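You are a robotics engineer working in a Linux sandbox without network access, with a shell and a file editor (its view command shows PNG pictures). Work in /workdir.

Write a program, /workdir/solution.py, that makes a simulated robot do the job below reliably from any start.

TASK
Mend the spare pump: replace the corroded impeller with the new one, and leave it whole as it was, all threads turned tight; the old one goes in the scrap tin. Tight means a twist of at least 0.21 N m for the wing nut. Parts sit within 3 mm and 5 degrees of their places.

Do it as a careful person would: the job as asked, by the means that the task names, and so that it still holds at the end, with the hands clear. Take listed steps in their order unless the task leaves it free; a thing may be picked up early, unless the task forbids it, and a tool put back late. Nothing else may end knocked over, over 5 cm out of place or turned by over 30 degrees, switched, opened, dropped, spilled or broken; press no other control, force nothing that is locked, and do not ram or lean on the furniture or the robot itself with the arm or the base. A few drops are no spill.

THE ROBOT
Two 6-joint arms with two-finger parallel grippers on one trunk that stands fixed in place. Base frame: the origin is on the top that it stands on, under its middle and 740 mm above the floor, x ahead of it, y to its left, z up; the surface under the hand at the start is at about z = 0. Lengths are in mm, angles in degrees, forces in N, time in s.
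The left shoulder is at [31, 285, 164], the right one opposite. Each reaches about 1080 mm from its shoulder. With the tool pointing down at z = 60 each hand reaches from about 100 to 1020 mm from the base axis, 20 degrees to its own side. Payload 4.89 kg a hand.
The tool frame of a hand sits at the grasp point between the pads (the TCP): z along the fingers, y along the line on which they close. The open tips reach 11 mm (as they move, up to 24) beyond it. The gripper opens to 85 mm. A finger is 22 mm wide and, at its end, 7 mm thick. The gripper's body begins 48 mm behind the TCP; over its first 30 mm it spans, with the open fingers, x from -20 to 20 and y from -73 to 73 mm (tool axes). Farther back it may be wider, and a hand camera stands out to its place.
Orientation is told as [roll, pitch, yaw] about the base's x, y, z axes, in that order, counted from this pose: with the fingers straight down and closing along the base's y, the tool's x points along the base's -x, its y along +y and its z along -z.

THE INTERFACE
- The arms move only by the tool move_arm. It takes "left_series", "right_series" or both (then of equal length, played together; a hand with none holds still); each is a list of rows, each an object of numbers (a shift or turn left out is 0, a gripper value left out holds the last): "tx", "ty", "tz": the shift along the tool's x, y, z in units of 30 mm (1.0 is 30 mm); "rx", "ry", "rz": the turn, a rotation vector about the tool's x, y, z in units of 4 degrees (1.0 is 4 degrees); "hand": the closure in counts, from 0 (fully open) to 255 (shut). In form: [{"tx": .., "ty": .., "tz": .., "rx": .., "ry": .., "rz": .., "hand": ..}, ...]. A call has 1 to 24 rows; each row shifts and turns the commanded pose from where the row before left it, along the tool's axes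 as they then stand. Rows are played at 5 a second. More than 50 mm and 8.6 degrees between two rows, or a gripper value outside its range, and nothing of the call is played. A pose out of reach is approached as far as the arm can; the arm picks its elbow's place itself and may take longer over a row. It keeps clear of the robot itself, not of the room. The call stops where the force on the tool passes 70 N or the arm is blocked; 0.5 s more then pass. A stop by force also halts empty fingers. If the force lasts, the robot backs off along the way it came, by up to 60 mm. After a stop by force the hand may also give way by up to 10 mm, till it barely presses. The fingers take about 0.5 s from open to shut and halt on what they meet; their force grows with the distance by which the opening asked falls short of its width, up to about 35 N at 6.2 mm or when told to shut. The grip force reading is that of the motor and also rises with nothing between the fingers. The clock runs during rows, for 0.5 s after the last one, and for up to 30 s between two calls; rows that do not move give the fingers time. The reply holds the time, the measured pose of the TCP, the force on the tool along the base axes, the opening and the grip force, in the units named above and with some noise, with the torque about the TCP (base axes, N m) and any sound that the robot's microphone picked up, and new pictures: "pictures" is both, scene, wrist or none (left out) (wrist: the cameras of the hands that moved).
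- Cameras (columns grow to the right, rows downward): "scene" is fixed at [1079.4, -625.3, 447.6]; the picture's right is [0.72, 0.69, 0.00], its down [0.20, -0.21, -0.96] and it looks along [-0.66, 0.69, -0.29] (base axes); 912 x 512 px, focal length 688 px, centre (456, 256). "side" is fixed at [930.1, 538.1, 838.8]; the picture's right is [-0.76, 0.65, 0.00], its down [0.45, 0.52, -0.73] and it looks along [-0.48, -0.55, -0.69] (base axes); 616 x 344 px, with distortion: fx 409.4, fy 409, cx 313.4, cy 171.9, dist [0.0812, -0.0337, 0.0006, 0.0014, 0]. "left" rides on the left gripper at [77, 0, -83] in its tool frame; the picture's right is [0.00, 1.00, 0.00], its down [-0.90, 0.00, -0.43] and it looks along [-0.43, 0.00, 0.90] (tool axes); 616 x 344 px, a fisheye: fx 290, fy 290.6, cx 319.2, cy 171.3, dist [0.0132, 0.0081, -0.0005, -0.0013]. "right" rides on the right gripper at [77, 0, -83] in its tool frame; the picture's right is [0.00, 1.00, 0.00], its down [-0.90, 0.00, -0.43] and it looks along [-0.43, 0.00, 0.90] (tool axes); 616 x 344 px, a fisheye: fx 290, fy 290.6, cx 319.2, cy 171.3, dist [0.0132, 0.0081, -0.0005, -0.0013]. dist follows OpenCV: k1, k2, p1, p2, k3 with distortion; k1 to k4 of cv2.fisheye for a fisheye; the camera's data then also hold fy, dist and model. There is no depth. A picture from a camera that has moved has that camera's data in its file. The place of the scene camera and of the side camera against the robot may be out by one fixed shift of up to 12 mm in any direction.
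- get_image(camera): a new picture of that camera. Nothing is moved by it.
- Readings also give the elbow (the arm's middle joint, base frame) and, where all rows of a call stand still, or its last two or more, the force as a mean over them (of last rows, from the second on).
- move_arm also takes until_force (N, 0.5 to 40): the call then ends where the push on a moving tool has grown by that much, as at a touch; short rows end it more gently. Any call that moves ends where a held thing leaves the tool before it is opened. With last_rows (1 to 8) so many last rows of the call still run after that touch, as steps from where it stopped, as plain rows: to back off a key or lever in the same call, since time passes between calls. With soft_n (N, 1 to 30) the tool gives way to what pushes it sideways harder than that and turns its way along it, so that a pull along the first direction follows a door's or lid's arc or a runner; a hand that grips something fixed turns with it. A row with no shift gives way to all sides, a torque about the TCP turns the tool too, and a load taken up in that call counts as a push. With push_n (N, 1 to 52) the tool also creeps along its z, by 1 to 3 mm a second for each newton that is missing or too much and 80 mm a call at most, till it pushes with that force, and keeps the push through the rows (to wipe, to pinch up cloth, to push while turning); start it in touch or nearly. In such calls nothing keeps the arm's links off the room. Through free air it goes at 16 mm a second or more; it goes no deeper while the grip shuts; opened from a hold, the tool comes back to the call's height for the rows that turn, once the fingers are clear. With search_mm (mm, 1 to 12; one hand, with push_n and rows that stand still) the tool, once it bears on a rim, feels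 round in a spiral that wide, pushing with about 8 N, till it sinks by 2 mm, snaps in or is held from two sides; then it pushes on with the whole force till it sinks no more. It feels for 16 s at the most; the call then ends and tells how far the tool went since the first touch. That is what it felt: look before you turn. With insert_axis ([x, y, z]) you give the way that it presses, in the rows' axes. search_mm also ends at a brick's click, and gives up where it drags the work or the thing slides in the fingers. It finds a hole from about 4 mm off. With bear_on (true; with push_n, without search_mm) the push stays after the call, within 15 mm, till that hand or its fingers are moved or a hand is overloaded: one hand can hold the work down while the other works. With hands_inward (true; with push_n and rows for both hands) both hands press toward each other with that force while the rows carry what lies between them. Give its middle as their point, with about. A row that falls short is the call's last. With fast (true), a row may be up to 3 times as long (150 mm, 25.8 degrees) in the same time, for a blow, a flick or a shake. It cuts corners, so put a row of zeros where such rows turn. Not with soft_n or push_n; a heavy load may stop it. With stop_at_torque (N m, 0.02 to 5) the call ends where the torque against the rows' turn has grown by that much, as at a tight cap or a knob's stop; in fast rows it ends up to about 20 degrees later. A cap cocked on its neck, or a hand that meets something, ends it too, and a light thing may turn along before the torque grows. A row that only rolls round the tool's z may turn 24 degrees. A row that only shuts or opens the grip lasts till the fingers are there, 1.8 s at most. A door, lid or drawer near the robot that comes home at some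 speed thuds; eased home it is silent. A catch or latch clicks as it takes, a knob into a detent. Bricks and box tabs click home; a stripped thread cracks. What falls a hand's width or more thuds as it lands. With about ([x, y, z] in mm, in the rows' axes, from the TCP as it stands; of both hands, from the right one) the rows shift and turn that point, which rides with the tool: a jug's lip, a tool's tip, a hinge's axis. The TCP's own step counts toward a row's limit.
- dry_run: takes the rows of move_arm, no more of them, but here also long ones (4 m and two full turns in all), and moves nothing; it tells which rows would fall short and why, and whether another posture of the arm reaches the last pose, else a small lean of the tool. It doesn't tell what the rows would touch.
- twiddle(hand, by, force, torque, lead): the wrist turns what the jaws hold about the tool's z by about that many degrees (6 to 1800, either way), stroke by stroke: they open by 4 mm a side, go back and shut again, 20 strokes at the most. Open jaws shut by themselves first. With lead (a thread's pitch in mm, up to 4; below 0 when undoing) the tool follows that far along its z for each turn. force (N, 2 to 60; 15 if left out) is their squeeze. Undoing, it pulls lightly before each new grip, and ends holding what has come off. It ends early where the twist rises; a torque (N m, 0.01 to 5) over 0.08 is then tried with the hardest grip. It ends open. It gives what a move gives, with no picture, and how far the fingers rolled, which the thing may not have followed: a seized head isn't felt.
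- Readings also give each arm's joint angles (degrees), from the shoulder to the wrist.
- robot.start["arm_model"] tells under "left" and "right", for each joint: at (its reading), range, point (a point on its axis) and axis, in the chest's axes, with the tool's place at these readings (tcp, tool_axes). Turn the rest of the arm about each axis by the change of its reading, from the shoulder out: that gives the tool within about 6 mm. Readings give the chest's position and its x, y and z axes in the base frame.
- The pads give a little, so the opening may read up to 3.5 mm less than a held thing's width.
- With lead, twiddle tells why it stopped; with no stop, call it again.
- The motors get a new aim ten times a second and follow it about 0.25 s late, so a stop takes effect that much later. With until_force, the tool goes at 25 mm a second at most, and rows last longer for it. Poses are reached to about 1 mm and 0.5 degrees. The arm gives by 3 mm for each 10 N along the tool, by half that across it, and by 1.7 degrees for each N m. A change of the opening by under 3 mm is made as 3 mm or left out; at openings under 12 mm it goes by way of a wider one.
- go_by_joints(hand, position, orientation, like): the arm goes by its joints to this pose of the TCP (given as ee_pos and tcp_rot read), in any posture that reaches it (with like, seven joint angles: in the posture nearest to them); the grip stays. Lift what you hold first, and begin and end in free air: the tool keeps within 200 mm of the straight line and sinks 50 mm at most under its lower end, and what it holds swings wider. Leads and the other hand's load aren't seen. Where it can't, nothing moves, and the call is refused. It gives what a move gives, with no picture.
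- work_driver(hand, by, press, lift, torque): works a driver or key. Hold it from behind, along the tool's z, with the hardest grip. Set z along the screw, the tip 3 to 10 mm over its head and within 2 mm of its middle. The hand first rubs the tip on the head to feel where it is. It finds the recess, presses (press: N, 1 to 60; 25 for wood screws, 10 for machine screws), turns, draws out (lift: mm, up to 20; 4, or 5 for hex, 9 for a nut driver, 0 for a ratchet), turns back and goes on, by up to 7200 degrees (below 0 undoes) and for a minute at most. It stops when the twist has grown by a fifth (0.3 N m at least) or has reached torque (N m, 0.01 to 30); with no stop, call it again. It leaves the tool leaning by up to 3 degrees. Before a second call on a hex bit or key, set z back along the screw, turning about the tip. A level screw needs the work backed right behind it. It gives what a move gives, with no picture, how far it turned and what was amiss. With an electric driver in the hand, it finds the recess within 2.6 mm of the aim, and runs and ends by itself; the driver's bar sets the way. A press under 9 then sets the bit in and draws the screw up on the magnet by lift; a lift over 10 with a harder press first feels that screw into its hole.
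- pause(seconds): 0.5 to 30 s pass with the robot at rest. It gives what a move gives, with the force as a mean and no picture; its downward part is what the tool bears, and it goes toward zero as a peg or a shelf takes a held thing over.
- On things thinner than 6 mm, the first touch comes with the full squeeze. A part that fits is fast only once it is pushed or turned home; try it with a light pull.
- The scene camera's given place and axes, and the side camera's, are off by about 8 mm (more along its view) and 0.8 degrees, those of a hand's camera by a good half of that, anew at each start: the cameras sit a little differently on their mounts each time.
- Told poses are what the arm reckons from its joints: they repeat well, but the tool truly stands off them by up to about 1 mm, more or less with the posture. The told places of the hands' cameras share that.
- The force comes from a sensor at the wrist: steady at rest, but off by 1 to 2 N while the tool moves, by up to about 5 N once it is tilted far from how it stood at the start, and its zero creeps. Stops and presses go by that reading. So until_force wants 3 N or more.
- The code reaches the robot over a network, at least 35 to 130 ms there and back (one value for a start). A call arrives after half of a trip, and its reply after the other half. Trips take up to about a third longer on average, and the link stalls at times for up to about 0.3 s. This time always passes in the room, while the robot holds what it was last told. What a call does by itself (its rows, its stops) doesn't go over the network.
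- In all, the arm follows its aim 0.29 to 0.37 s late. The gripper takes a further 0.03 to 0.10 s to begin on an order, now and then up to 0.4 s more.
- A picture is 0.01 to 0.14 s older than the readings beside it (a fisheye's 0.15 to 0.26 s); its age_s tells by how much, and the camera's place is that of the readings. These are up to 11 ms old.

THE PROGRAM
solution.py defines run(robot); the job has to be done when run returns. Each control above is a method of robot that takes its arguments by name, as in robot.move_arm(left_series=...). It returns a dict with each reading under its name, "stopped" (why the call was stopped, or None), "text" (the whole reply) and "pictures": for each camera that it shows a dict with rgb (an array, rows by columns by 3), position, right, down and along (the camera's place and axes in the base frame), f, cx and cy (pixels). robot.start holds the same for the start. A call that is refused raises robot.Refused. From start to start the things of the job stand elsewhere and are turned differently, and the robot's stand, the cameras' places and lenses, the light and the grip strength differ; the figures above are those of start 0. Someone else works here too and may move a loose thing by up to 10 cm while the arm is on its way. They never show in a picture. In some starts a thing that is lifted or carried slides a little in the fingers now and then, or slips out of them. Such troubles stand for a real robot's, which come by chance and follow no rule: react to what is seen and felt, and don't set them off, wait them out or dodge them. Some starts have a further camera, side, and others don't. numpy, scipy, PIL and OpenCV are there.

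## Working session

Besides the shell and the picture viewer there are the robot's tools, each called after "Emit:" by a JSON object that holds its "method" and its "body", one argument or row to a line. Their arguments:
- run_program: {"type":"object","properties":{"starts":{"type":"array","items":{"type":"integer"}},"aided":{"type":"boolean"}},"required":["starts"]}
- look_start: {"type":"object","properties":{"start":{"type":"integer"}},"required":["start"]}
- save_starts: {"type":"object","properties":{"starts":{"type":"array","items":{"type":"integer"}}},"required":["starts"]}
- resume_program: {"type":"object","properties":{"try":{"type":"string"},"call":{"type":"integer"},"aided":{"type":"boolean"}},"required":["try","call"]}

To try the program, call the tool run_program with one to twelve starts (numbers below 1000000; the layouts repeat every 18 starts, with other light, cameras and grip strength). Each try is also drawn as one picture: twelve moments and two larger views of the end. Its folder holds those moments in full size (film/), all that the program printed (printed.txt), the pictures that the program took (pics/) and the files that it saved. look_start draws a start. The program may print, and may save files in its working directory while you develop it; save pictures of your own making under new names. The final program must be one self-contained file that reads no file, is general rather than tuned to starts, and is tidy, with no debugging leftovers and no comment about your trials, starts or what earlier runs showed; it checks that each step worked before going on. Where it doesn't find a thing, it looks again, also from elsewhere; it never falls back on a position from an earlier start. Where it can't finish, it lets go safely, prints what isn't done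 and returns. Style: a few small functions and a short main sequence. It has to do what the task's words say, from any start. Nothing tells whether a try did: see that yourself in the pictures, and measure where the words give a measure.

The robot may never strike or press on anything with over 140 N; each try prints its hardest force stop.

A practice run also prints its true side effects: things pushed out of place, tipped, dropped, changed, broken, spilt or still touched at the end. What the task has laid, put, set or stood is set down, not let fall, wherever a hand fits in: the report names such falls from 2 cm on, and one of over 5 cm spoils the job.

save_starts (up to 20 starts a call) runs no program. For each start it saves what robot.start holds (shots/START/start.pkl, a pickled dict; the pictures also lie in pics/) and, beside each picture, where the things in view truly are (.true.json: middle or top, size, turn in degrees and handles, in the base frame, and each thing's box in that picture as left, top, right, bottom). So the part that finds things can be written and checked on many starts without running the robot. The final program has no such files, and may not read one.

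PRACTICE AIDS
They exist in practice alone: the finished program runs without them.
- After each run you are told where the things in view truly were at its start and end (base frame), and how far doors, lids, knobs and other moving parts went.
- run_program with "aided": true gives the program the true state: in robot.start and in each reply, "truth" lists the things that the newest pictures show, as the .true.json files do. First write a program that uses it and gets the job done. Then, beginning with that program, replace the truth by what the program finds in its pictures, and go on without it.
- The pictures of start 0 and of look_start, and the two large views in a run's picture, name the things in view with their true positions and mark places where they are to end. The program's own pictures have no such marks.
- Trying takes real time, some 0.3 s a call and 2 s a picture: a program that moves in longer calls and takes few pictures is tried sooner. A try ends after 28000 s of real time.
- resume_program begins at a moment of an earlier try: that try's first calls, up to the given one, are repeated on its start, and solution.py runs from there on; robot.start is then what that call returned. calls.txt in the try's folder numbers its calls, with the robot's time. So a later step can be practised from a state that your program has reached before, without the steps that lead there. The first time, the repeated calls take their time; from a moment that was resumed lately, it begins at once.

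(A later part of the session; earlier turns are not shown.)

```bash
cd /workdir && sed -n 660,950p w/main.py; cat w/foot.py
```

```text
    if len(part.spins) > 2 and tilt_of(grip) < 1:
        grip = frame(z=part.height, yaw=yaw_of(inv(part.pose) @ pose_of(arm.aim)))
    goal = aim_of(part.pose @ grip, arm.aim[5])
    arm.go(aim_of(part.pose @ grip @ frame(z=24), arm.aim[5]))
    if arm.go(goal, step=5, until_force=6) and norm(arm.aim[:3] - goal[:3]) > 4:
        arm.let_go(opening)
        raise Mishap(f"the fingers met something over the {part.name}")


def pick(bench, arm, part, attempt):
    """Grips the part where it lies and lifts it clear."""
    locate(bench, arm, part)
    ways = [way for way, _ in zip(grips(bench, arm, part), range(1 + attempt // 2 * 3))]
    if not ways:
        raise GiveUp(f"the {part.name} lies where the hand can't take it")
    grip, opening = ways[-1]
    approach(bench, arm, part, grip, opening)
    arm.go(0)
    part.held = inv(arm.pose) @ part.pose
    part.held[1, 3] -= apply(part.held, part.shape.middle)[1]
    if arm.width < 2 or is_proper(part) and abs(arm.width - part.width) > 4:
        arm.let_go(opening)
        raise Mishap(f"the jaws did not close on the {part.name}")
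    arm.part = part
    arm.go(aim_of(pose_of(arm.aim) @ frame(z=12), arm.aim[5]), step=4)
    arm.go(aim_of(pose_of(arm.aim) @ frame(z=24), arm.aim[5]), step=12)


def lower(bench, arm, place, level):
    """Sets the held part down on a level at a place, as upright as the grip allows, and lets go."""
    part = arm.part
    pitch = 0 if is_proper(part) else righting(part.held)
    yaw = arm.heading(place) + np.clip(arm.aim[5] - arm.heading(place), -150, 150)
    if pitch:
        away = place / norm(place) + (place - bench.pump.pose[:2, 3]) / norm(place - bench.pump.pose[:2, 3])
        yaw = np.degrees(np.arctan2(away[1], away[0]))
    turn = frame(pitch=pitch, yaw=yaw)
    points = np.vstack([apply(part.held, part.shape.points), hand_points(arm.width)])
    x, y, _ = apply(turn @ part.held, part.shape.middle)
    goal = arm.aim_at(frame(place[0] - x, place[1] - y, level - apply(turn, points)[:, 2].min()) @ turn)
    travel(bench, arm, shifted(goal, 25))
    if not arm.go(shifted(goal, -14), step=4, until_force=3):
        arm.go(shifted(goal, 2))
    arm.let_go(min(arm.width + 20, 85))


def lay(bench, arm, part):
    """Stands the held part on its spot on the board."""
    proper = is_proper(part)
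    lower(bench, arm, part.spot, BOARD_TOP)
    part.pose = frame(*part.pose[:2, 3], BOARD_TOP, yaw=yaw_of(part.pose))
    if not (proper and sight([arm.look()], part, turn=30)):
        raise Mishap(f"the {part.name} has to be stood up properly")


def scrap(bench, arm, part):
    """Lays the held part in the tin."""
    tin = bench.tin
    travel(bench, arm, arm.aim_at(frame(*tin.pose[:2, 3], 180, yaw=arm.heading(tin.pose[:3, 3])) @ frame(40)))
    view = view_past_load(arm)
    if not (sight([view], tin, 25) or spot_upright([view], tin, tin.pose[:3, 3], 250)):
        raise GiveUp("the scrap tin is gone")
    lower(bench, arm, tin.pose[:2, 3], 4)
    locate(bench, arm, part)
    if abs(apply(inv(tin.pose), part.pose[:3, 3])).max() > 50:
        raise Mishap(f"the {part.name} is not in the tin")


def move(bench, arm, part, put):
    """Takes a part, unless it is in hand, and puts it somewhere; after a mishap it starts over."""
    for attempt in range(10):
        try:
            if not arm.part:
                pick(bench, arm, part, attempt)
            return (put if is_proper(part) or put is scrap else lay)(bench, arm, part)
        except Mishap as mishap:
            print(f"Again: {mishap}.")
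    raise GiveUp(f"the {part.name} keeps getting away")


# Working on the pump

def on_pump(bench, arm, part):
    """Notes where a part of the pump sits now."""
    locate(bench, arm, bench.pump)
    part.pose = bench.pump.pose @ part.home
    return part


def view_past_load(arm):
    view = arm.look()
    view.screens += arm.part.shape.at(arm.pose @ arm.part.held)
    return view


def has_slid(arm, part):
    """Whether the part no longer sits in the fingers as it was taken."""
    believed = arm.pose @ part.held
    poses = spun(believed, range(-24, 25, 8) if part.shape is NUT else [0])
    score, pose = match([arm.look()], part.shape, poses, (8, 0, 0), (3, 0.5, 0, 0, 0, 8), arm.aim[5])
    if score < 0.3 or norm(pose[:3, 3] - believed[:3, 3]) > 3:
        return True
    if part.shape.size > 40:
        part.held = inv(arm.pose) @ pose
    return False


def over_home(bench, arm, part, roll=0.0):
    """Brings the held part over its place on the pump and gives the hand's aim at that place."""
    def goal():
        turns = (0, 180) if part is bench.cover else range(0, 360, 5)
        poses = [pose @ inv(part.held) for pose in spun(bench.pump.pose @ part.home, turns)]
        fair = WRIST if part is bench.cover else 3
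        return arm.aim_at(next(pose for pose in poses if abs(wrap(arm.roll_for(pose) - roll)) < fair), roll)

    travel(bench, arm, shifted(goal(), 165 - part.home[2, 3]))
    if has_slid(arm, part):
        lay(bench, arm, part)
        raise Mishap(f"the {part.name} slid in the fingers")
    if not sight([view_past_load(arm)], bench.pump, turn=0):
        lay(bench, arm, part)
        locate(bench, arm, bench.pump)
        raise Mishap("the pump is not where it was")
    return goal()


def offers(arm, goal, clear):
    """Lowers the held part till it touches, first at the goal and then round it; yields how far it is short."""
    for radius, angle in [(0, 0)] + [(r, np.radians(a + 20 * r)) for r in (1.3, 2.4) for a in range(0, 360, 60)]:
        aim = goal + (radius * np.cos(angle), radius * np.sin(angle), 0, 0, 0, 0)
        arm.go(shifted(aim, clear))
        arm.go(shifted(aim, -2), step=2.5, until_force=4)
        yield arm.measured()[2] - goal[2]
        arm.go(np.r_[arm.aim[:2], goal[2] + clear, arm.aim[3:]], step=8)


def confirm(bench, arm, part):
    """Lets go of a fitted part and sees that it sits in its place."""
    arm.let_go(part.opening)
    place = bench.pump.pose @ part.home
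    part.pose = frame(*place[:3, 3], yaw=yaw_of(part.pose))
    if not sight([arm.look()], part, 4, 30) or norm(part.pose[:3, 3] - place[:3, 3]) > 3:
        raise Mishap(f"the {part.name} does not sit in its place")


def refit(bench, arm, part, why):
    lay(bench, arm, part)
    raise Mishap(f"the {part.name} {why}")


def seat(bench, arm, part):
    """Lowers the held impeller or cover into its place."""
    goal = over_home(bench, arm, part)
    if not any(short < 2.5 for short in offers(arm, goal, 152 - part.home[2, 3])):
        refit(bench, arm, part, "won't go down")
    confirm(bench, arm, part)


def press_on(bench, arm, part):
    """Pushes the held retainer onto the shaft till it snaps home."""
    for short in offers(arm, over_home(bench, arm, part), 17):
        for _ in range(14 if short < 4.5 else 0):
            arm.go(shifted(arm.aim, -1.2))
            if "snap" in arm.reply["text"]:
                arm.go(np.r_[arm.aim[:2], arm.measured()[2], arm.aim[3:]])
                return confirm(bench, arm, part)
            if arm.push > 30:
                break
    refit(bench, arm, part, "won't snap on")


def unscrew(bench, arm, nut):
    """Turns the nut off in half turns; after each a light pull tells whether the thread still holds."""
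    locate(bench, arm, on_pump(bench, arm, nut))
    spin = min(nut.spins, key=lambda s: abs(wrap(arm.roll_for(nut.pose @ frame(yaw=s)) + 90)))
    roll = wrap(arm.roll_for(nut.pose @ frame(yaw=spin)) + 90) - 90
    spin += np.clip(roll, -WRIST, WRIST - 180) - roll
    approach(bench, arm, nut, frame(z=nut.height, yaw=spin), nut.opening, -90)
    start, rest = arm.aim, arm.push
    for stroke in range(24):
        start = shifted(start, PITCH / 2 * (stroke > 0))
        arm.go(start, 0, shifted(start, turn=180), shifted(start, 4, 180))
        if abs(arm.width - nut.width) > 4:
            break
        if arm.push - rest > -3 and not arm.go(shifted(arm.aim, 10), step=3, until_force=8):
            nut.held, arm.part = frame(z=-nut.height), nut
            return nut
        arm.go(shifted(start, PITCH / 2, 180), nut.opening, shifted(start, PITCH / 2))
    arm.let_go(nut.opening)
    raise GiveUp("a wing nut does not come off")


def snug(arm, rest):
    """Turns on in small steps and tells whether the twist rose to tight."""
    for _ in range(16):
        if arm.read("ft_torque")[2] - rest > TIGHT or arm.aim[5] - arm.heading(arm.aim) < 5 - WRIST:
            break
        arm.go(shifted(arm.aim, turn=-5))
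    return arm.read("ft_torque")[2] - rest > TIGHT


def screw_on(bench, arm, nut):
    """Starts the held nut on its stud and turns it down tight."""
    goal = over_home(bench, arm, nut, 90)
    push, twist = arm.push, arm.read("ft_torque")[2]
    for _ in offers(arm, goal, 14):
        start = arm.aim
        arm.go(shifted(start, -1), shifted(start, -1, -180))
        arm.go(np.r_[start[:2], arm.measured()[2] + 2.5, arm.aim[3:]])
        if arm.push - push < -3:
            break
    else:
        refit(bench, arm, nut, "won't catch the thread")
    arm.part = None
    for _ in range(24):
        if arm.aim[5] < goal[5] - 170:
            back = np.r_[goal[:5], arm.aim[5] + 180]
            arm.go(nut.opening, shifted(back, turn=-180), back, 0)
        if arm.go(np.r_[goal[:5], goal[5] - 180], stop_at_torque=0.25) and snug(arm, twist):
            nut.held, arm.part = frame(z=-nut.height), nut
            return confirm(bench, arm, nut)
    arm.let_go(nut.opening)
    raise GiveUp("a wing nut does not get tight")


# The job

def survey(bench, left, right):
    views = find_pump(bench, (left, right))
    find_standing(bench, right, views[right] + calibrate(bench, right), bench.tin)
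    right.park()
    seen = views[left] + calibrate(bench, left)
    find_standing(bench, left, seen, bench.board)
    find_standing(bench, left, seen, bench.new, BOARD_TOP)
    choose_spots(bench, left)


def open_pump(bench, left, _):
    for nut in bench.nuts:
        move(bench, left, unscrew(bench, left, nut), lay)
        bench.pump.shape = PUMP_COVERED
    move(bench, left, on_pump(bench, left, bench.cover), lay)
    bench.pump.shape = PUMP_OPEN
    move(bench, left, on_pump(bench, left, bench.retainer), lay)


def scrap_old_impeller(bench, left, right):
    left.park()
    move(bench, right, on_pump(bench, right, bench.old), scrap)
    right.park()


def fit_new_impeller(bench, left, _):
    move(bench, left, bench.new, seat)
    move(bench, left, bench.retainer, press_on)


def close_pump(bench, left, _):
    move(bench, left, bench.cover, seat)
    bench.pump.shape = PUMP_COVERED
    for nut in bench.nuts:
        move(bench, left, nut, screw_on)


def stand_clear(bench, arm):
    """Sets down whatever is still in the hand and parks it."""
    try:
        if arm.part:
            lower(bench, arm, bench.new.spot if arm.part.spot is None else arm.part.spot, BOARD_TOP)
        arm.park()
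    except (Mishap, GiveUp, arm.robot.Refused) as trouble:
        print(f"The {arm.name} hand may not be clear: {trouble}.")


def run(robot):
    bench, left, right = Bench(), Arm(robot, "left"), Arm(robot, "right")
    steps = [survey, open_pump, scrap_old_impeller, fit_new_impeller, close_pump]
    try:
        while steps:
            steps[0](bench, left, right)
            steps.pop(0)
        print("The pump is mended.")
    except (Mishap, GiveUp, robot.Refused) as trouble:
        print(f"Stopped: {trouble}. Not done: {', '.join(step.__name__.replace('_', ' ') for step in steps)}.")
    for arm in (right, left):
        stand_clear(bench, arm)


# ---- development footer
import pickle as _pk, time as _tm, traceback as _tb
_LOG, _SHOTS, _G = open('log.txt', 'w', buffering=1), [], {'n': 0}
def _log(*a): print(*a, file=_LOG)
def _f(v, k=1): return ' '.join(f'{x:.{k}f}' for x in np.ravel(v))
def _P(p): return f'[{_f(p[:3,3])} y{yaw_of(p):.1f} t{tilt_of(p):.1f}]'
_names = {id(v): k for k, v in list(globals().items()) if isinstance(v, Shape)}
class _Robot:
    def __init__(s, r): s.r, s.start, s.Refused = r, r.start, r.Refused
    def __getattr__(s, k):
        def call(**kw):
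            _G['n'] += 1; r = getattr(s.r, k)(**kw); _G['last'] = r
            if k == 'move_arm':
                n = 'left' if 'left_series' in kw else 'right'
                extra = [l for l in r['text'].split('\n') if 'heard' in l]
                _log(f"#{_G['n']} {r['time_s']:.0f}s {n[0]} {len(kw[n+'_series'])} p {_f(r[n+'_ee_pos'])} r {_f(r[n+'_tcp_rot'])} F {_f(r[n+'_contact_force'])} T {r[n+'_ft_torque'][2]} w {r[n+'_gripper_width']}", 'STOP ' + str(r['stopped'])[:70] if r['stopped'] else '', *extra)
            if k == 'dry_run': _log('dry', r)
            return r
        return call
_look = Arm.look
def _look2(self):
    v = _look(self); v.no = len(_SHOTS); T = _G['last'].get('truth')
    _SHOTS.append(dict(pic=v.picture, hand=v.hand, width=self.width, mount=self.mount, cam=self.name, truth=T, call=_G['n']))
    _log(f"#{_G['n']} LOOK {v.no} {_f(v.hand[:3,3])}", ' | '.join(f"{t['name'].split()[-1]} {_f(t['centre'],0)} y{t['yaw']:.0f} t{t.get('tilt',0):.0f}" for t in T or [] if 'centre' in t and not t['name'].endswith(('board', 'leaflet')) and norm(np.array(t['centre'][:2]) - v.hand[:2, 3]) < (110 if not _G.get('hunt') else 400)))
    return v
Arm.look = _look2
_match = match
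def match(views, shape, *a, **k):
    t = _tm.time(); s, p = _match(views, shape, *a, **k)
    _log(f"   match {_names[id(shape)]} {[v.no for v in views]} q {s:.2f} {_P(p)} {_tm.time()-t:.1f}s"); return s, p
def _wrap(name):
    fn = globals()[name]
    def w(*a, **k):
        _log(f">> {name}", *[x.name for x in a if isinstance(x, (Thing, Arm))])
        if name == 'hunt': _G['hunt'] = True
        if name in ('move', 'unscrew', 'pick'): _pk.dump(_state(a[0]), open(f"state{_G['n']}.pkl", 'wb'))
        try: return fn(*a, **k)
        except Exception as e: _log(f"<< {name} {type(e).__name__}: {e}"); raise
        finally:
            if name == 'hunt': _G['hunt'] = False
            if name == 'calibrate': _log('   mount', _f(a[1].mount, 2), _P(a[0].pump.pose))
            if name == 'choose_spots': _log('   spots', [(p.name, _f(p.spot, 0)) for p in a[0].parts if p.spot is not None])
            if name == 'pick' and a[2].held is not None: _log('   held', _P(a[2].held))
    w.__name__ = name; globals()[name] = w
def _state(b):
    return dict(things=[(_names[id(t.shape)], {k: v for k, v in vars(t).items() if k != 'shape'}) for t in [b.pump, b.board, b.tin] + b.parts],
                arms=[dict(aim=a.aim, mount=a.mount, start_heading=a.start_heading, part=b.parts.index(a.part) if a.part else None) for a in _G['arms']])
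for _n in 'calibrate hunt choose_spots pick lay scrap move seat press_on unscrew screw_on confirm has_slid lower'.split(): _wrap(_n)
_init = Arm.__init__
def _init2(self, *a): _init(self, *a); _G.setdefault('arms', []).append(self)
Arm.__init__ = _init2
_run = run
def run(robot):
    try: (globals().get('_trial') or _run)(_Robot(robot))
    except Exception: _log(_tb.format_exc()); print(_tb.format_exc()[-600:])
    finally: _pk.dump(_SHOTS, open('views.pkl', 'wb'))
```

Emit:
{"method": "run_program", "body": {
  "starts": [0,3,11],
  "aided": true
}}

```text
start 0: the program ran to its end; ended at 512 s after 276 calls; force stops 0; side effects: none; picture: runs/016_start0/film.png
truly, at the start (base frame, mm): pump motor middle [492.0, 8.0, 71.0], turned 50.0 degrees; new impeller middle [387.0, 359.0, 19.0], turned 80.0 degrees; pump cover middle [493.0, 7.0, 138.0], turned 50.0 degrees; wing nut middle [531.0, 53.0, 139.0], turned 50.0 degrees; wing nut middle [454.0, -38.0, 139.0], turned 50.0 degrees; spare scrap top [437.0, -239.0, 4.0], turned 106.0 degrees; pump board middle [461.0, 365.0, 5.0], turned 91.0 degrees; scrap tin middle [437.0, -239.0, 16.0], turned 106.0 degrees
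truly, at the end (base frame, mm): pump motor middle [492.0, 7.0, 71.0], turned 50.0 degrees; new impeller middle [492.0, 7.0, 122.0], turned 35.0 degrees; pump cover middle [505.0, 365.0, 25.0], turned 53.0 degrees; shaft retainer middle [430.0, 515.0, 8.0], turned -1.0 degrees; wing nut middle [415.0, 438.0, 20.0], turned -152.0 degrees; wing nut middle [356.0, 480.0, 20.0], turned -154.0 degrees; corroded impeller middle [437.0, -240.0, 14.0], turned 31.0 degrees; spare scrap top [437.0, -239.0, 4.0], turned 106.0 degrees
Again: the shaft retainer is not where it was.
Again: the shaft retainer is not where it was.
Again: the shaft retainer is not where it was.
Again: the shaft retainer is not where it was.
Again: the shaft retainer is not where it was.
Again: the shaft retainer is not where it was.
Again: the shaft retainer is not where it was.
Again: the shaft retainer is not where it was.
Again: the shaft retainer is not where it was.
Again: the shaft retainer is not where it was.
Stopped: the shaft retainer keeps getting away. Not done: fit new impeller, close pump.

start 3: the program ran to its end; ended at 768 s after 383 calls; force stops 0; side effects: none; picture: runs/016_start3/film.png
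truly, at the start (base frame, mm): pump motor middle [483.0, -62.0, 71.0], turned 45.0 degrees; new impeller middle [449.0, 285.0, 19.0], turned 149.0 degrees; pump cover middle [483.0, -62.0, 138.0], turned 45.0 degrees; wing nut middle [526.0, -20.0, 139.0], turned 45.0 degrees; wing nut middle [441.0, -104.0, 139.0], turned 45.0 degrees; spare scrap top [558.0, -276.0, 4.0], turned 75.0 degrees; spare pump leaflet middle [223.0, -25.0, 133.0], turned 99.0 degrees; scrap tin middle [558.0, -276.0, 16.0], turned 75.0 degrees; pump board middle [554.0, 270.0, 5.0], turned 90.0 degrees
truly, at the end (base frame, mm): pump motor middle [483.0, -61.0, 71.0], turned 45.0 degrees; new impeller middle [483.0, -62.0, 122.0], turned 122.0 degrees; pump cover middle [484.0, -62.0, 138.0], turned 44.0 degrees; wing nut middle [526.0, -20.0, 139.0], turned -161.0 degrees; wing nut middle [440.0, -104.0, 139.0], turned -170.0 degrees; corroded impeller middle [558.0, -276.0, 14.0], turned 23.0 degrees; spare scrap top [558.0, -276.0, 4.0], turned 75.0 degrees
The pump is mended.

start 11: the program ran to its end; ended at 392 s after 190 calls; force stops 0; side effects: none; picture: runs/016_start11/film.png
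truly, at the start (base frame, mm): pump motor middle [455.0, 34.0, 71.0], turned 39.0 degrees; new impeller middle [544.0, 311.0, 19.0], turned 18.0 degrees; pump cover middle [455.0, 33.0, 138.0], turned 39.0 degrees; wing nut middle [502.0, 71.0, 139.0], turned 39.0 degrees; wing nut middle [409.0, -4.0, 139.0], turned 39.0 degrees; spare scrap top [264.0, -116.0, 4.0], turned 82.0 degrees; spare pump leaflet middle [268.0, 314.0, 133.0], turned 41.0 degrees; pump board middle [626.0, 248.0, 5.0], turned 40.0 degrees
truly, at the end (base frame, mm): pump motor middle [455.0, 34.0, 71.0], turned 39.0 degrees; new impeller middle [545.0, 310.0, 19.0], turned 18.0 degrees; pump cover middle [703.0, 262.0, 25.0], turned 39.0 degrees; shaft retainer middle [815.0, 262.0, 8.0], turned 37.0 degrees; wing nut middle [622.0, 343.0, 20.0], turned -140.0 degrees; wing nut middle [688.0, 376.0, 20.0], turned -163.0 degrees; corroded impeller middle [545.0, 312.0, 39.0], turned 34.0 degrees; spare scrap top [264.0, -116.0, 4.0], turned 82.0 degrees; pump board middle [627.0, 248.0, 5.0], turned 40.0 degrees; spare pump leaflet middle [304.0, 278.0, 133.0], turned 51.0 degrees
Stopped: the scrap tin is gone. Not done: scrap old impeller, fit new impeller, close pump.
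```

```bash
cd /workdir && ls runs/016_start0; grep -v "^#.* [lr] [0-9]* p" runs/016_start0/log.txt | cut -c1-220 | head -150
```

```text
calls.txt
film
film.png
log.txt
pics
printed.txt
solution.py
state119.pkl
state128.pkl
state148.pkl
state169.pkl
state191.pkl
state213.pkl
state219.pkl
state225.pkl
state231.pkl
state237.pkl
state243.pkl
state249.pkl
state255.pkl
state261.pkl
state267.pkl
state39.pkl
state76.pkl
state82.pkl
views.pkl
#5 LOOK 0 305.0 230.1 579.8 
#8 LOOK 1 329.8 -266.5 580.2 
   match PUMP_WHOLE [0] q 0.56 [490.0 3.4 0.0 y49.4 t0.0] 3.0s
>> calibrate right
#11 LOOK 2 489.4 3.8 330.2 motor 492 8 71 y50 t0 | cover 493 7 138 y50 t0 | nut 531 53 139 y50 t0 | nut 454 -38 139 y50 t0
   match PUMP_WHOLE [2] q 0.68 [496.3 1.3 -0.0 y49.5 t0.0] 2.8s
#14 LOOK 3 512.7 70.1 280.7 motor 492 8 71 y50 t0 | cover 493 7 138 y50 t0 | nut 531 53 139 y50 t0
   match PUMP_WHOLE [3] q 0.66 [492.7 12.1 -3.2 y49.4 t0.0] 0.5s
#17 LOOK 4 457.2 31.1 199.8 motor 492 8 71 y50 t0 | cover 493 7 138 y50 t0 | nut 531 53 139 y50 t0 | nut 454 -38 139 y50 t0
   match PUMP_WHOLE [4] q 0.68 [497.7 6.9 -1.2 y49.3 t0.0] 0.7s
#20 LOOK 5 505.0 -46.8 199.8 motor 492 8 71 y50 t0 | cover 493 7 138 y50 t0 | nut 531 53 139 y50 t0 | nut 454 -38 139 y50 t0
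   match PUMP_WHOLE [5] q 0.69 [492.6 1.7 -1.7 y49.5 t0.0] 0.6s
#23 LOOK 6 564.0 -15.5 259.7 motor 492 8 71 y50 t0 | cover 493 7 138 y50 t0 | nut 531 53 139 y50 t0
   match PUMP_WHOLE [6] q 0.57 [486.5 7.2 -1.8 y49.4 t0.0] 0.4s
   mount 3.70 -2.03 -1.75 -0.48 0.40 0.12 [492.5 6.8 0.0 y49.5 t0.0]
   match TIN [1, 3, 4, 5, 6] q 0.46 [439.0 -238.4 0.0 y15.8 t0.0] 5.1s
>> calibrate left
#27 LOOK 7 492.8 6.0 330.3 motor 492 8 71 y50 t0 | cover 493 7 138 y50 t0 | nut 531 53 139 y50 t0 | nut 454 -38 139 y50 t0
   match PUMP_WHOLE [7] q 0.59 [494.5 3.2 0.0 y49.2 t0.0] 3.0s
#30 LOOK 8 562.9 19.7 279.9 motor 492 8 71 y50 t0 | cover 493 7 138 y50 t0 | nut 531 53 139 y50 t0
   match PUMP_WHOLE [8] q 0.62 [494.4 11.7 -6.0 y49.0 t0.0] 0.3s
#33 LOOK 9 503.1 51.9 200.0 motor 492 8 71 y50 t0 | cover 493 7 138 y50 t0 | nut 531 53 139 y50 t0 | nut 454 -38 139 y50 t0
   match PUMP_WHOLE [9] q 0.64 [497.4 5.9 -4.0 y49.3 t0.0] 0.4s
#36 LOOK 10 455.4 -27.0 199.9 motor 492 8 71 y50 t0 | cover 493 7 138 y50 t0 | nut 454 -38 139 y50 t0
   match PUMP_WHOLE [10] q 0.66 [491.8 2.2 -4.0 y49.1 t0.0] 0.3s
#39 LOOK 11 511.2 -64.7 259.9 motor 492 8 71 y50 t0 | cover 493 7 138 y50 t0 | nut 454 -38 139 y50 t0
   match PUMP_WHOLE [11] q 0.63 [488.9 9.6 -6.6 y49.2 t0.0] 0.4s
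   mount 2.00 -3.44 -5.96 -0.50 0.16 -0.40 [493.2 7.1 0.0 y49.6 t0.0]
   match BOARD [0, 8, 9, 10, 11] q 0.37 [470.8 539.5 0.0 y-95.1 t0.0] 4.9s
   match NEW_IMPELLER [0, 8, 9, 10, 11] q 0.56 [387.7 359.4 9.0 y-30.7 t0.0] 2.2s
>> choose_spots left
   spots [('wing nut', '417 439'), ('wing nut', '355 480'), ('cover', '532 444'), ('shaft retainer', '438 507'), ('new impeller', '388 359')]
>> unscrew left wing nut
#42 LOOK 12 506.1 -0.5 208.9 motor 492 8 71 y50 t0 | cover 493 7 138 y50 t0 | nut 531 53 139 y50 t0 | nut 454 -38 139 y50 t0
   match PUMP_WHOLE [12] q 0.62 [493.1 7.2 0.0 y49.7 t0.0] 0.7s
#45 LOOK 13 545.5 46.8 208.6 motor 492 8 71 y50 t0 | cover 493 7 138 y50 t0 | nut 531 53 139 y50 t0
   match NUT [13] q 0.56 [531.7 53.0 128.0 y49.4 t0.0] 0.6s
#48 LOOK 14 531.8 53.0 186.9 motor 492 8 71 y50 t0 | cover 493 7 138 y50 t0 | nut 531 53 139 y50 t0
   match NUT [14] q 0.52 [532.6 53.0 128.0 y49.7 t0.0] 0.1s
>> move left wing nut
>> lay left wing nut
>> lower left
#82 LOOK 15 415.8 438.2 68.8 impeller 387 359 19 y80 t0 | nut 415 438 20 y-152 t0
   match NUT [15] q 0.46 [415.2 438.4 9.0 y28.9 t0.0] 0.3s
>> unscrew left wing nut
#85 LOOK 16 505.8 -1.1 208.7 motor 493 8 71 y50 t0 | cover 493 8 138 y50 t0 | nut 454 -38 139 y50 t0
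   match PUMP_COVERED [16] q 0.64 [493.4 7.5 0.0 y49.7 t0.0] 0.5s
#88 LOOK 17 467.3 -47.0 208.5 motor 493 8 71 y50 t0 | cover 493 8 138 y50 t0 | nut 454 -38 139 y50 t0
   match NUT [17] q 0.46 [454.4 -38.3 128.0 y49.9 t0.0] 0.7s
#91 LOOK 18 453.8 -38.7 186.4 motor 493 8 71 y50 t0 | cover 493 8 138 y50 t0 | nut 454 -38 139 y50 t0
   match NUT [18] q 0.53 [455.0 -38.4 128.0 y49.2 t0.0] 0.1s
>> move left wing nut
>> lay left wing nut
>> lower left
#125 LOOK 19 354.2 479.0 68.3 nut 415 438 20 y-152 t0 | nut 356 480 20 y-154 t0
   match NUT [19] q 0.48 [355.4 480.1 9.0 y26.9 t0.0] 0.3s
#128 LOOK 20 505.1 -0.8 209.1 motor 492 7 71 y50 t0 | cover 493 7 138 y50 t0
   match PUMP_COVERED [20] q 0.68 [493.5 7.0 0.0 y49.7 t0.0] 0.5s
>> move left cover
>> pick left cover
#131 LOOK 21 505.1 -0.8 209.1 motor 492 7 71 y50 t0 | cover 493 7 138 y50 t0
   match COVER [21] q 0.64 [493.7 7.1 122.0 y49.7 t0.0] 0.3s
#134 LOOK 22 493.7 7.0 189.7 motor 492 7 71 y50 t0 | cover 493 7 138 y50 t0
   match COVER [22] q 0.65 [493.1 7.1 122.0 y49.6 t0.0] 0.1s
   held [-0.6 -0.0 -36.4 y89.9 t0.1]
>> lay left cover
>> lower left
#145 LOOK 23 534.2 443.3 77.5 cover 534 444 25 y50 t0
   match COVER [23] q 0.64 [534.1 443.9 9.0 y49.7 t0.0] 0.5s
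#148 LOOK 24 506.1 -0.7 209.3 motor 492 7 71 y50 t0 | retainer 493 7 140 y50 t0 | impeller 493 7 122 y50 t0
   match PUMP_OPEN [24] q 0.74 [493.1 6.8 0.0 y49.7 t0.0] 0.9s
>> move left shaft retainer
>> pick left shaft retainer
#151 LOOK 25 506.1 -0.7 209.3 motor 492 7 71 y50 t0 | retainer 493 7 140 y50 t0 | impeller 493 7 122 y50 t0
   match RETAINER [25] q 0.62 [493.4 6.5 132.0 y43.0 t0.0] 0.2s
#154 LOOK 26 493.2 6.3 189.3 motor 492 7 71 y50 t0 | retainer 493 7 140 y50 t0 | impeller 493 7 122 y50 t0
   match RETAINER [26] q 0.68 [493.4 6.8 132.0 y42.5 t0.0] 0.1s
   held [0.0 -0.0 -25.3 y74.4 t0.3]
>> lay left shaft retainer
>> lower left
#165 LOOK 27 436.8 507.7 65.7 retainer 430 515 8 y-1 t90 | nut 415 438 20 y-152 t0 | nut 356 480 20 y-154 t0
   match RETAINER [27] q 0.37 [423.8 516.6 9.0 y24.8 t0.0] 0.3s
#169 LOOK 28 504.9 14.4 208.7 motor 492 7 71 y50 t0 | impeller 493 7 122 y50 t0
   match PUMP_OPEN [28] q 0.73 [492.7 6.7 0.0 y49.5 t0.0] 0.6s
>> move right corroded impeller
>> pick right corroded impeller
#172 LOOK 29 504.9 14.3 208.7 motor 492 7 71 y50 t0 | impeller 493 7 122 y50 t0
   match OLD_IMPELLER [29] q 0.64 [493.1 7.0 112.0 y56.1 t0.0] 0.3s
#175 LOOK 30 492.6 6.9 175.0 motor 492 7 71 y50 t0 | impeller 493 7 122 y50 t0
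   match OLD_IMPELLER [30] q 0.53 [493.0 6.4 112.0 y56.2 t0.0] 0.1s
   held [-0.1 -0.0 -31.4 y30.0 t0.1]
>> scrap right corroded impeller
#183 LOOK 31 478.2 -233.1 180.3 impeller 478 -233 159 y31 t0 | tin 437 -239 16 y106 t0
   match TIN [31] q 0.52 [437.2 -239.6 0.0 y15.9 t0.0] 0.4s
>> lower right
#190 LOOK 32 453.1 -237.8 79.8 impeller 437 -240 14 y31 t0 | tin 437 -239 16 y106 t0
   match OLD_IMPELLER [32] q 0.71 [437.3 -240.1 4.2 y42.0 t0.0] 0.3s
>> move left new impeller
>> pick left new impeller
#194 LOOK 33 402.6 363.6 85.0 impeller 387 360 19 y80 t0 | nut 415 438 20 y-152 t0
   match NEW_IMPELLER [33] q 0.75 [387.2 359.5 9.0 y-31.2 t0.0] 0.5s
#197 LOOK 34 387.6 359.7 72.7 impeller 387 360 19 y80 t0 | nut 415 438 20 y-152 t0
   match NEW_IMPELLER [34] q 0.66 [387.5 359.5 9.0 y-29.7 t0.0] 0.1s
   held [-0.7 0.0 -31.7 y-43.3 t0.1]
>> seat left new impeller
>> has_slid left new impeller
#205 LOOK 35 494.0 7.1 197.9 motor 492 7 71 y50 t0 | impeller 493 8 177 y35 t1
   match NEW_IMPELLER [35] q 0.52 [494.2 7.1 166.2 y-75.6 t0.4] 0.1s
#207 LOOK 36 494.0 7.1 197.9 motor 492 7 71 y50 t0 | impeller 493 8 177 y35 t1
   match PUMP_OPEN [36] q 0.68 [493.0 6.8 0.0 y49.7 t0.0] 0.3s
>> confirm left new impeller
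#213 LOOK 37 493.4 6.7 175.1 motor 492 7 71 y50 t0 | impeller 492 7 122 y35 t0
   match NEW_IMPELLER [37] q 0.48 [493.1 6.7 112.0 y-62.4 t0.0] 0.2s
>> move left shaft retainer
>> pick left shaft retainer
#216 LOOK 38 436.3 525.1 79.6 retainer 430 515 8 y-1 t90 | nut 415 438 20 y-152 t0 | nut 356 480 20 y-154 t0
   match RETAINER [38] q 0.38 [424.4 512.5 9.0 y37.3 t0.0] 0.3s
#219 LOOK 39 424.8 512.7 66.2 retainer 430 515 8 y-1 t90 | nut 415 438 20 y-152 t0 | nut 356 480 20 y-154 t0
   match RETAINER [39] q 0.33 [422.8 511.8 9.0 y38.0 t0.0] 0.1s
<< pick Mishap: the shaft retainer is not where it was
   held [0.0 -0.0 -25.3 y74.4 t0.3]
>> pick left shaft retainer
#222 LOOK 40 436.8 521.4 78.6 retainer 430 515 8 y-1 t90 | nut 415 438 20 y-152 t0 | nut 356 480 20 y-154 t0
   match RETAINER [40] q 0.39 [424.3 512.2 9.0 y35.5 t0.0] 0.3s
#225 LOOK 41 424.4 512.0 66.6 retainer 430 515 8 y-1 t90 | nut 415 438 20 y-152 t0 | nut 356 480 20 y-154 t0
   match RETAINER [41] q 0.35 [422.5 511.2 9.0 y36.4 t0.0] 0.1s
<< pick Mishap: the shaft retainer is not where it was
   held [0.0 -0.0 -25.3 y74.4 t0.3]
>> pick left shaft retainer
#228 LOOK 42 436.4 520.9 78.6 retainer 430 515 8 y-1 t90 | nut 415 438 20 y-152 t0 | nut 356 480 20 y-154 t0
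   match RETAINER [42] q 0.39 [424.0 512.0 9.0 y48.0 t0.0] 0.2s
#231 LOOK 43 423.8 511.8 66.5 retainer 430 515 8 y-1 t90 | nut 415 438 20 y-152 t0 | nut 356 480 20 y-154 t0
   match RETAINER [43] q 0.25 [425.5 510.5 9.0 y45.3 t0.0] 0.1s
<< pick Mishap: the shaft retainer is not where it was
   held [0.0 -0.0 -25.3 y74.4 t0.3]
>> pick left shaft retainer
#234 LOOK 44 436.4 520.8 78.5 retainer 430 515 8 y-1 t90 | nut 415 438 20 y-152 t0 | nut 356 480 20 y-154 t0
   match RETAINER [44] q 0.39 [424.1 511.9 9.0 y48.2 t0.0] 0.2s
#237 LOOK 45 424.8 511.6 66.4 retainer 430 515 8 y-1 t90 | nut 415 438 20 y-152 t0 | nut 356 480 20 y-154 t0
   match RETAINER [45] q 0.28 [426.1 510.3 9.0 y46.4 t0.0] 0.1s
<< pick Mishap: the shaft retainer is not where it was
   held [0.0 -0.0 -25.3 y74.4 t0.3]
>> pick left shaft retainer
#240 LOOK 46 436.8 520.7 78.5 retainer 430 515 8 y-1 t90 | nut 415 438 20 y-152 t0 | nut 356 480 20 y-154 t0
   match RETAINER [46] q 0.38 [424.2 512.0 9.0 y36.8 t0.0] 0.2s
#243 LOOK 47 424.4 512.3 66.5 retainer 430 515 8 y-1 t90 | nut 415 438 20 y-152 t0 | nut 356 480 20 y-154 t0
   match RETAINER [47] q 0.31 [428.5 510.4 9.0 y42.5 t0.0] 0.1s
<< pick Mishap: the shaft retainer is not where it was
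   held [0.0 -0.0 -25.3 y74.4 t0.3]
>> pick left shaft retainer
```

```bash
cd /workdir && grep -v "^#.* [lr] [0-9]* p" runs/016_start11/log.txt | cut -c1-220 | head -150
```

```text
#5 LOOK 0 297.4 221.2 579.9 
#8 LOOK 1 338.3 -283.7 580.0 
   match PUMP_WHOLE [0] q 0.60 [449.4 28.8 0.0 y39.7 t0.0] 3.3s
>> calibrate right
#11 LOOK 2 449.3 29.8 330.6 motor 455 34 71 y39 t0 | cover 455 33 138 y39 t0 | nut 502 71 139 y39 t0 | nut 409 -4 139 y39 t0
   match PUMP_WHOLE [2] q 0.62 [444.9 23.8 0.0 y39.4 t0.0] 2.7s
#14 LOOK 3 456.5 93.4 280.7 motor 455 34 71 y39 t0 | cover 455 33 138 y39 t0 | nut 502 71 139 y39 t0 | nut 409 -4 139 y39 t0
   match PUMP_WHOLE [3] q 0.62 [467.4 32.3 -5.8 y39.0 t0.0] 0.3s
#17 LOOK 4 404.0 51.4 200.0 motor 455 34 71 y39 t0 | cover 455 33 138 y39 t0 | nut 502 71 139 y39 t0 | nut 409 -4 139 y39 t0
   match PUMP_WHOLE [4] q 0.59 [455.0 21.8 -6.1 y39.4 t0.0] 0.9s
#20 LOOK 5 457.7 -23.4 200.4 motor 455 34 71 y39 t0 | cover 455 33 138 y39 t0 | nut 502 71 139 y39 t0 | nut 409 -4 139 y39 t0
   match PUMP_WHOLE [5] q 0.64 [443.0 33.3 -4.7 y39.3 t0.0] 0.7s
#23 LOOK 6 513.9 12.9 259.8 motor 455 34 71 y39 t0 | cover 455 33 138 y39 t0 | nut 502 71 139 y39 t0 | nut 409 -4 139 y39 t0
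   match PUMP_WHOLE [6] q 0.63 [454.5 45.4 -6.1 y39.3 t0.0] 0.6s
   mount 1.74 10.62 0.40 -0.66 -0.04 0.11 [454.9 33.1 0.0 y39.2 t0.0]
   match TIN [1, 3, 4, 5, 6] q 0.41 [262.7 -117.7 0.0 y-5.7 t0.0] 5.0s
>> calibrate left
#27 LOOK 7 454.8 32.6 329.9 motor 455 34 71 y39 t0 | cover 455 33 138 y39 t0 | nut 502 71 139 y39 t0 | nut 409 -4 139 y39 t0
   match PUMP_WHOLE [7] q 0.57 [450.7 30.2 0.0 y39.3 t0.0] 2.9s
#30 LOOK 8 518.5 47.3 280.3 motor 455 34 71 y39 t0 | cover 455 33 138 y39 t0 | nut 502 71 139 y39 t0
   match PUMP_WHOLE [8] q 0.65 [459.0 33.3 -7.5 y39.0 t0.0] 0.3s
#33 LOOK 9 459.5 78.9 200.1 motor 455 34 71 y39 t0 | cover 455 33 138 y39 t0 | nut 502 71 139 y39 t0 | nut 409 -4 139 y39 t0
   match PUMP_WHOLE [9] q 0.65 [454.4 29.3 -5.8 y39.0 t0.0] 0.4s
#36 LOOK 10 412.0 -0.1 199.7 motor 455 34 71 y39 t0 | cover 455 33 138 y39 t0 | nut 409 -4 139 y39 t0
   match PUMP_WHOLE [10] q 0.64 [451.1 34.2 -6.0 y39.1 t0.0] 0.4s
#39 LOOK 11 467.3 -37.2 259.8 motor 455 34 71 y39 t0 | cover 455 33 138 y39 t0 | nut 409 -4 139 y39 t0
   match PUMP_WHOLE [11] q 0.60 [455.6 38.2 -5.5 y39.0 t0.0] 0.5s
   mount 2.61 3.88 -4.35 -0.03 0.34 0.14 [455.1 33.4 0.0 y39.0 t0.0]
   match BOARD [0, 8, 9, 10, 11] q 0.39 [742.2 351.0 0.0 y-137.7 t0.0] 2.5s
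   match NEW_IMPELLER [0, 8, 9, 10, 11] q 0.72 [544.2 311.4 9.0 y91.8 t0.0] 2.0s
>> choose_spots left
   spots [('wing nut', '621 342'), ('wing nut', '687 375'), ('cover', '703 261'), ('shaft retainer', '816 263'), ('new impeller', '544 311')]
>> unscrew left wing nut
#42 LOOK 12 468.2 25.7 209.4 motor 455 34 71 y39 t0 | cover 455 33 138 y39 t0 | nut 502 71 139 y39 t0 | nut 409 -4 139 y39 t0
   match PUMP_WHOLE [12] q 0.62 [455.1 33.6 0.0 y39.0 t0.0] 1.0s
#45 LOOK 13 515.2 64.7 208.7 motor 455 34 71 y39 t0 | cover 455 33 138 y39 t0 | nut 502 71 139 y39 t0
   match NUT [13] q 0.57 [501.6 71.3 128.0 y38.9 t0.0] 0.7s
#48 LOOK 14 501.6 71.0 186.5 motor 455 34 71 y39 t0 | cover 455 33 138 y39 t0 | nut 502 71 139 y39 t0
   match NUT [14] q 0.57 [502.1 71.3 128.0 y38.6 t0.0] 0.1s
>> move left wing nut
>> lay left wing nut
>> lower left
#82 LOOK 15 621.0 343.0 69.3 impeller 544 311 19 y18 t0 | nut 622 343 20 y-140 t0
   match NUT [15] q 0.55 [621.4 342.9 9.0 y40.2 t0.0] 0.2s
>> unscrew left wing nut
#85 LOOK 16 468.2 25.8 208.1 motor 455 34 71 y39 t0 | cover 456 34 138 y39 t0 | nut 409 -4 139 y39 t0
   match PUMP_COVERED [16] q 0.61 [455.2 34.0 0.0 y39.2 t0.0] 0.5s
#88 LOOK 17 420.9 -12.4 208.9 motor 455 34 71 y39 t0 | cover 456 34 138 y39 t0 | nut 409 -4 139 y39 t0
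   match NUT [17] q 0.54 [408.9 -4.0 128.0 y39.3 t0.0] 0.6s
#91 LOOK 18 408.9 -3.9 186.0 motor 455 34 71 y39 t0 | cover 456 34 138 y39 t0 | nut 409 -4 139 y39 t0
   match NUT [18] q 0.56 [409.2 -4.1 128.0 y38.9 t0.0] 0.1s
>> move left wing nut
>> lay left wing nut
>> lower left
#125 LOOK 19 687.0 375.2 68.8 nut 622 343 20 y-140 t0 | nut 688 376 20 y-163 t0
   match NUT [19] q 0.47 [687.0 375.4 9.0 y17.0 t0.0] 0.3s
#128 LOOK 20 468.7 25.9 207.9 motor 455 34 71 y39 t0 | cover 455 34 138 y39 t0
   match PUMP_COVERED [20] q 0.69 [454.9 33.6 0.0 y39.1 t0.0] 0.4s
>> move left cover
>> pick left cover
#131 LOOK 21 467.7 25.7 208.6 motor 455 34 71 y39 t0 | cover 455 34 138 y39 t0
   match COVER [21] q 0.63 [454.8 33.7 122.0 y39.1 t0.0] 0.3s
#134 LOOK 22 454.7 33.4 189.8 motor 455 34 71 y39 t0 | cover 455 34 138 y39 t0
   match COVER [22] q 0.65 [454.7 33.6 122.0 y39.1 t0.0] 0.1s
   held [-0.3 0.0 -36.1 y90.1 t0.1]
>> lay left cover
>> lower left
#145 LOOK 23 702.3 261.3 76.5 cover 702 262 25 y39 t0
   match COVER [23] q 0.67 [702.1 261.4 9.0 y39.2 t0.0] 0.4s
#148 LOOK 24 468.2 25.9 208.4 motor 455 34 71 y39 t0 | retainer 455 34 140 y39 t0 | impeller 455 33 122 y39 t0
   match PUMP_OPEN [24] q 0.72 [454.8 33.5 0.0 y39.1 t0.0] 0.9s
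>> move left shaft retainer
>> pick left shaft retainer
#151 LOOK 25 468.1 25.9 208.4 motor 455 34 71 y39 t0 | retainer 455 34 140 y39 t0 | impeller 455 33 122 y39 t0
   match RETAINER [25] q 0.64 [454.7 33.7 132.0 y51.4 t0.0] 0.6s
#154 LOOK 26 455.0 33.3 189.6 motor 455 34 71 y39 t0 | retainer 455 34 140 y39 t0 | impeller 455 33 122 y39 t0
   match RETAINER [26] q 0.68 [455.2 33.6 132.0 y50.6 t0.0] 0.1s
   held [-0.1 -0.0 -25.7 y74.2 t0.1]
>> lay left shaft retainer
>> lower left
#165 LOOK 27 815.7 261.7 64.6 retainer 815 262 8 y37 t0
   match RETAINER [27] q 0.42 [810.7 263.7 9.0 y160.0 t0.0] 0.3s
#169 LOOK 28 466.2 42.1 208.5 motor 455 34 71 y39 t0 | impeller 455 33 122 y39 t0
   match PUMP_OPEN [28] q 0.74 [454.7 33.2 0.0 y39.1 t0.0] 0.5s
>> move right corroded impeller
>> pick right corroded impeller
#172 LOOK 29 466.2 42.1 208.4 motor 455 34 71 y39 t0 | impeller 455 33 122 y39 t0
   match OLD_IMPELLER [29] q 0.65 [455.5 33.3 112.0 y39.6 t0.0] 0.4s
#175 LOOK 30 455.2 33.5 175.5 motor 455 34 71 y39 t0 | impeller 455 33 122 y39 t0
   match OLD_IMPELLER [30] q 0.53 [455.3 33.2 112.0 y39.6 t0.0] 0.2s
   held [0.2 -0.1 -31.6 y0.1 t0.3]
>> scrap right corroded impeller
#183 LOOK 31 295.7 -95.0 180.7 impeller 296 -95 159 y34 t0 | tin 264 -116 16 y82 t0
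   match TIN [31] q 0.35 [265.3 -118.7 0.0 y-5.8 t0.0] 0.5s
   match TIN [31] q 0.18 [252.6 -177.6 0.0 y-102.6 t0.0] 1.3s
   match TIN [31] q 0.17 [227.1 36.1 0.0 y172.6 t0.0] 1.0s
   match TIN [31] q 0.23 [464.6 74.2 0.0 y-151.7 t0.0] 0.5s
<< scrap GiveUp: the scrap tin is gone
<< move GiveUp: the scrap tin is gone
>> lower right
```

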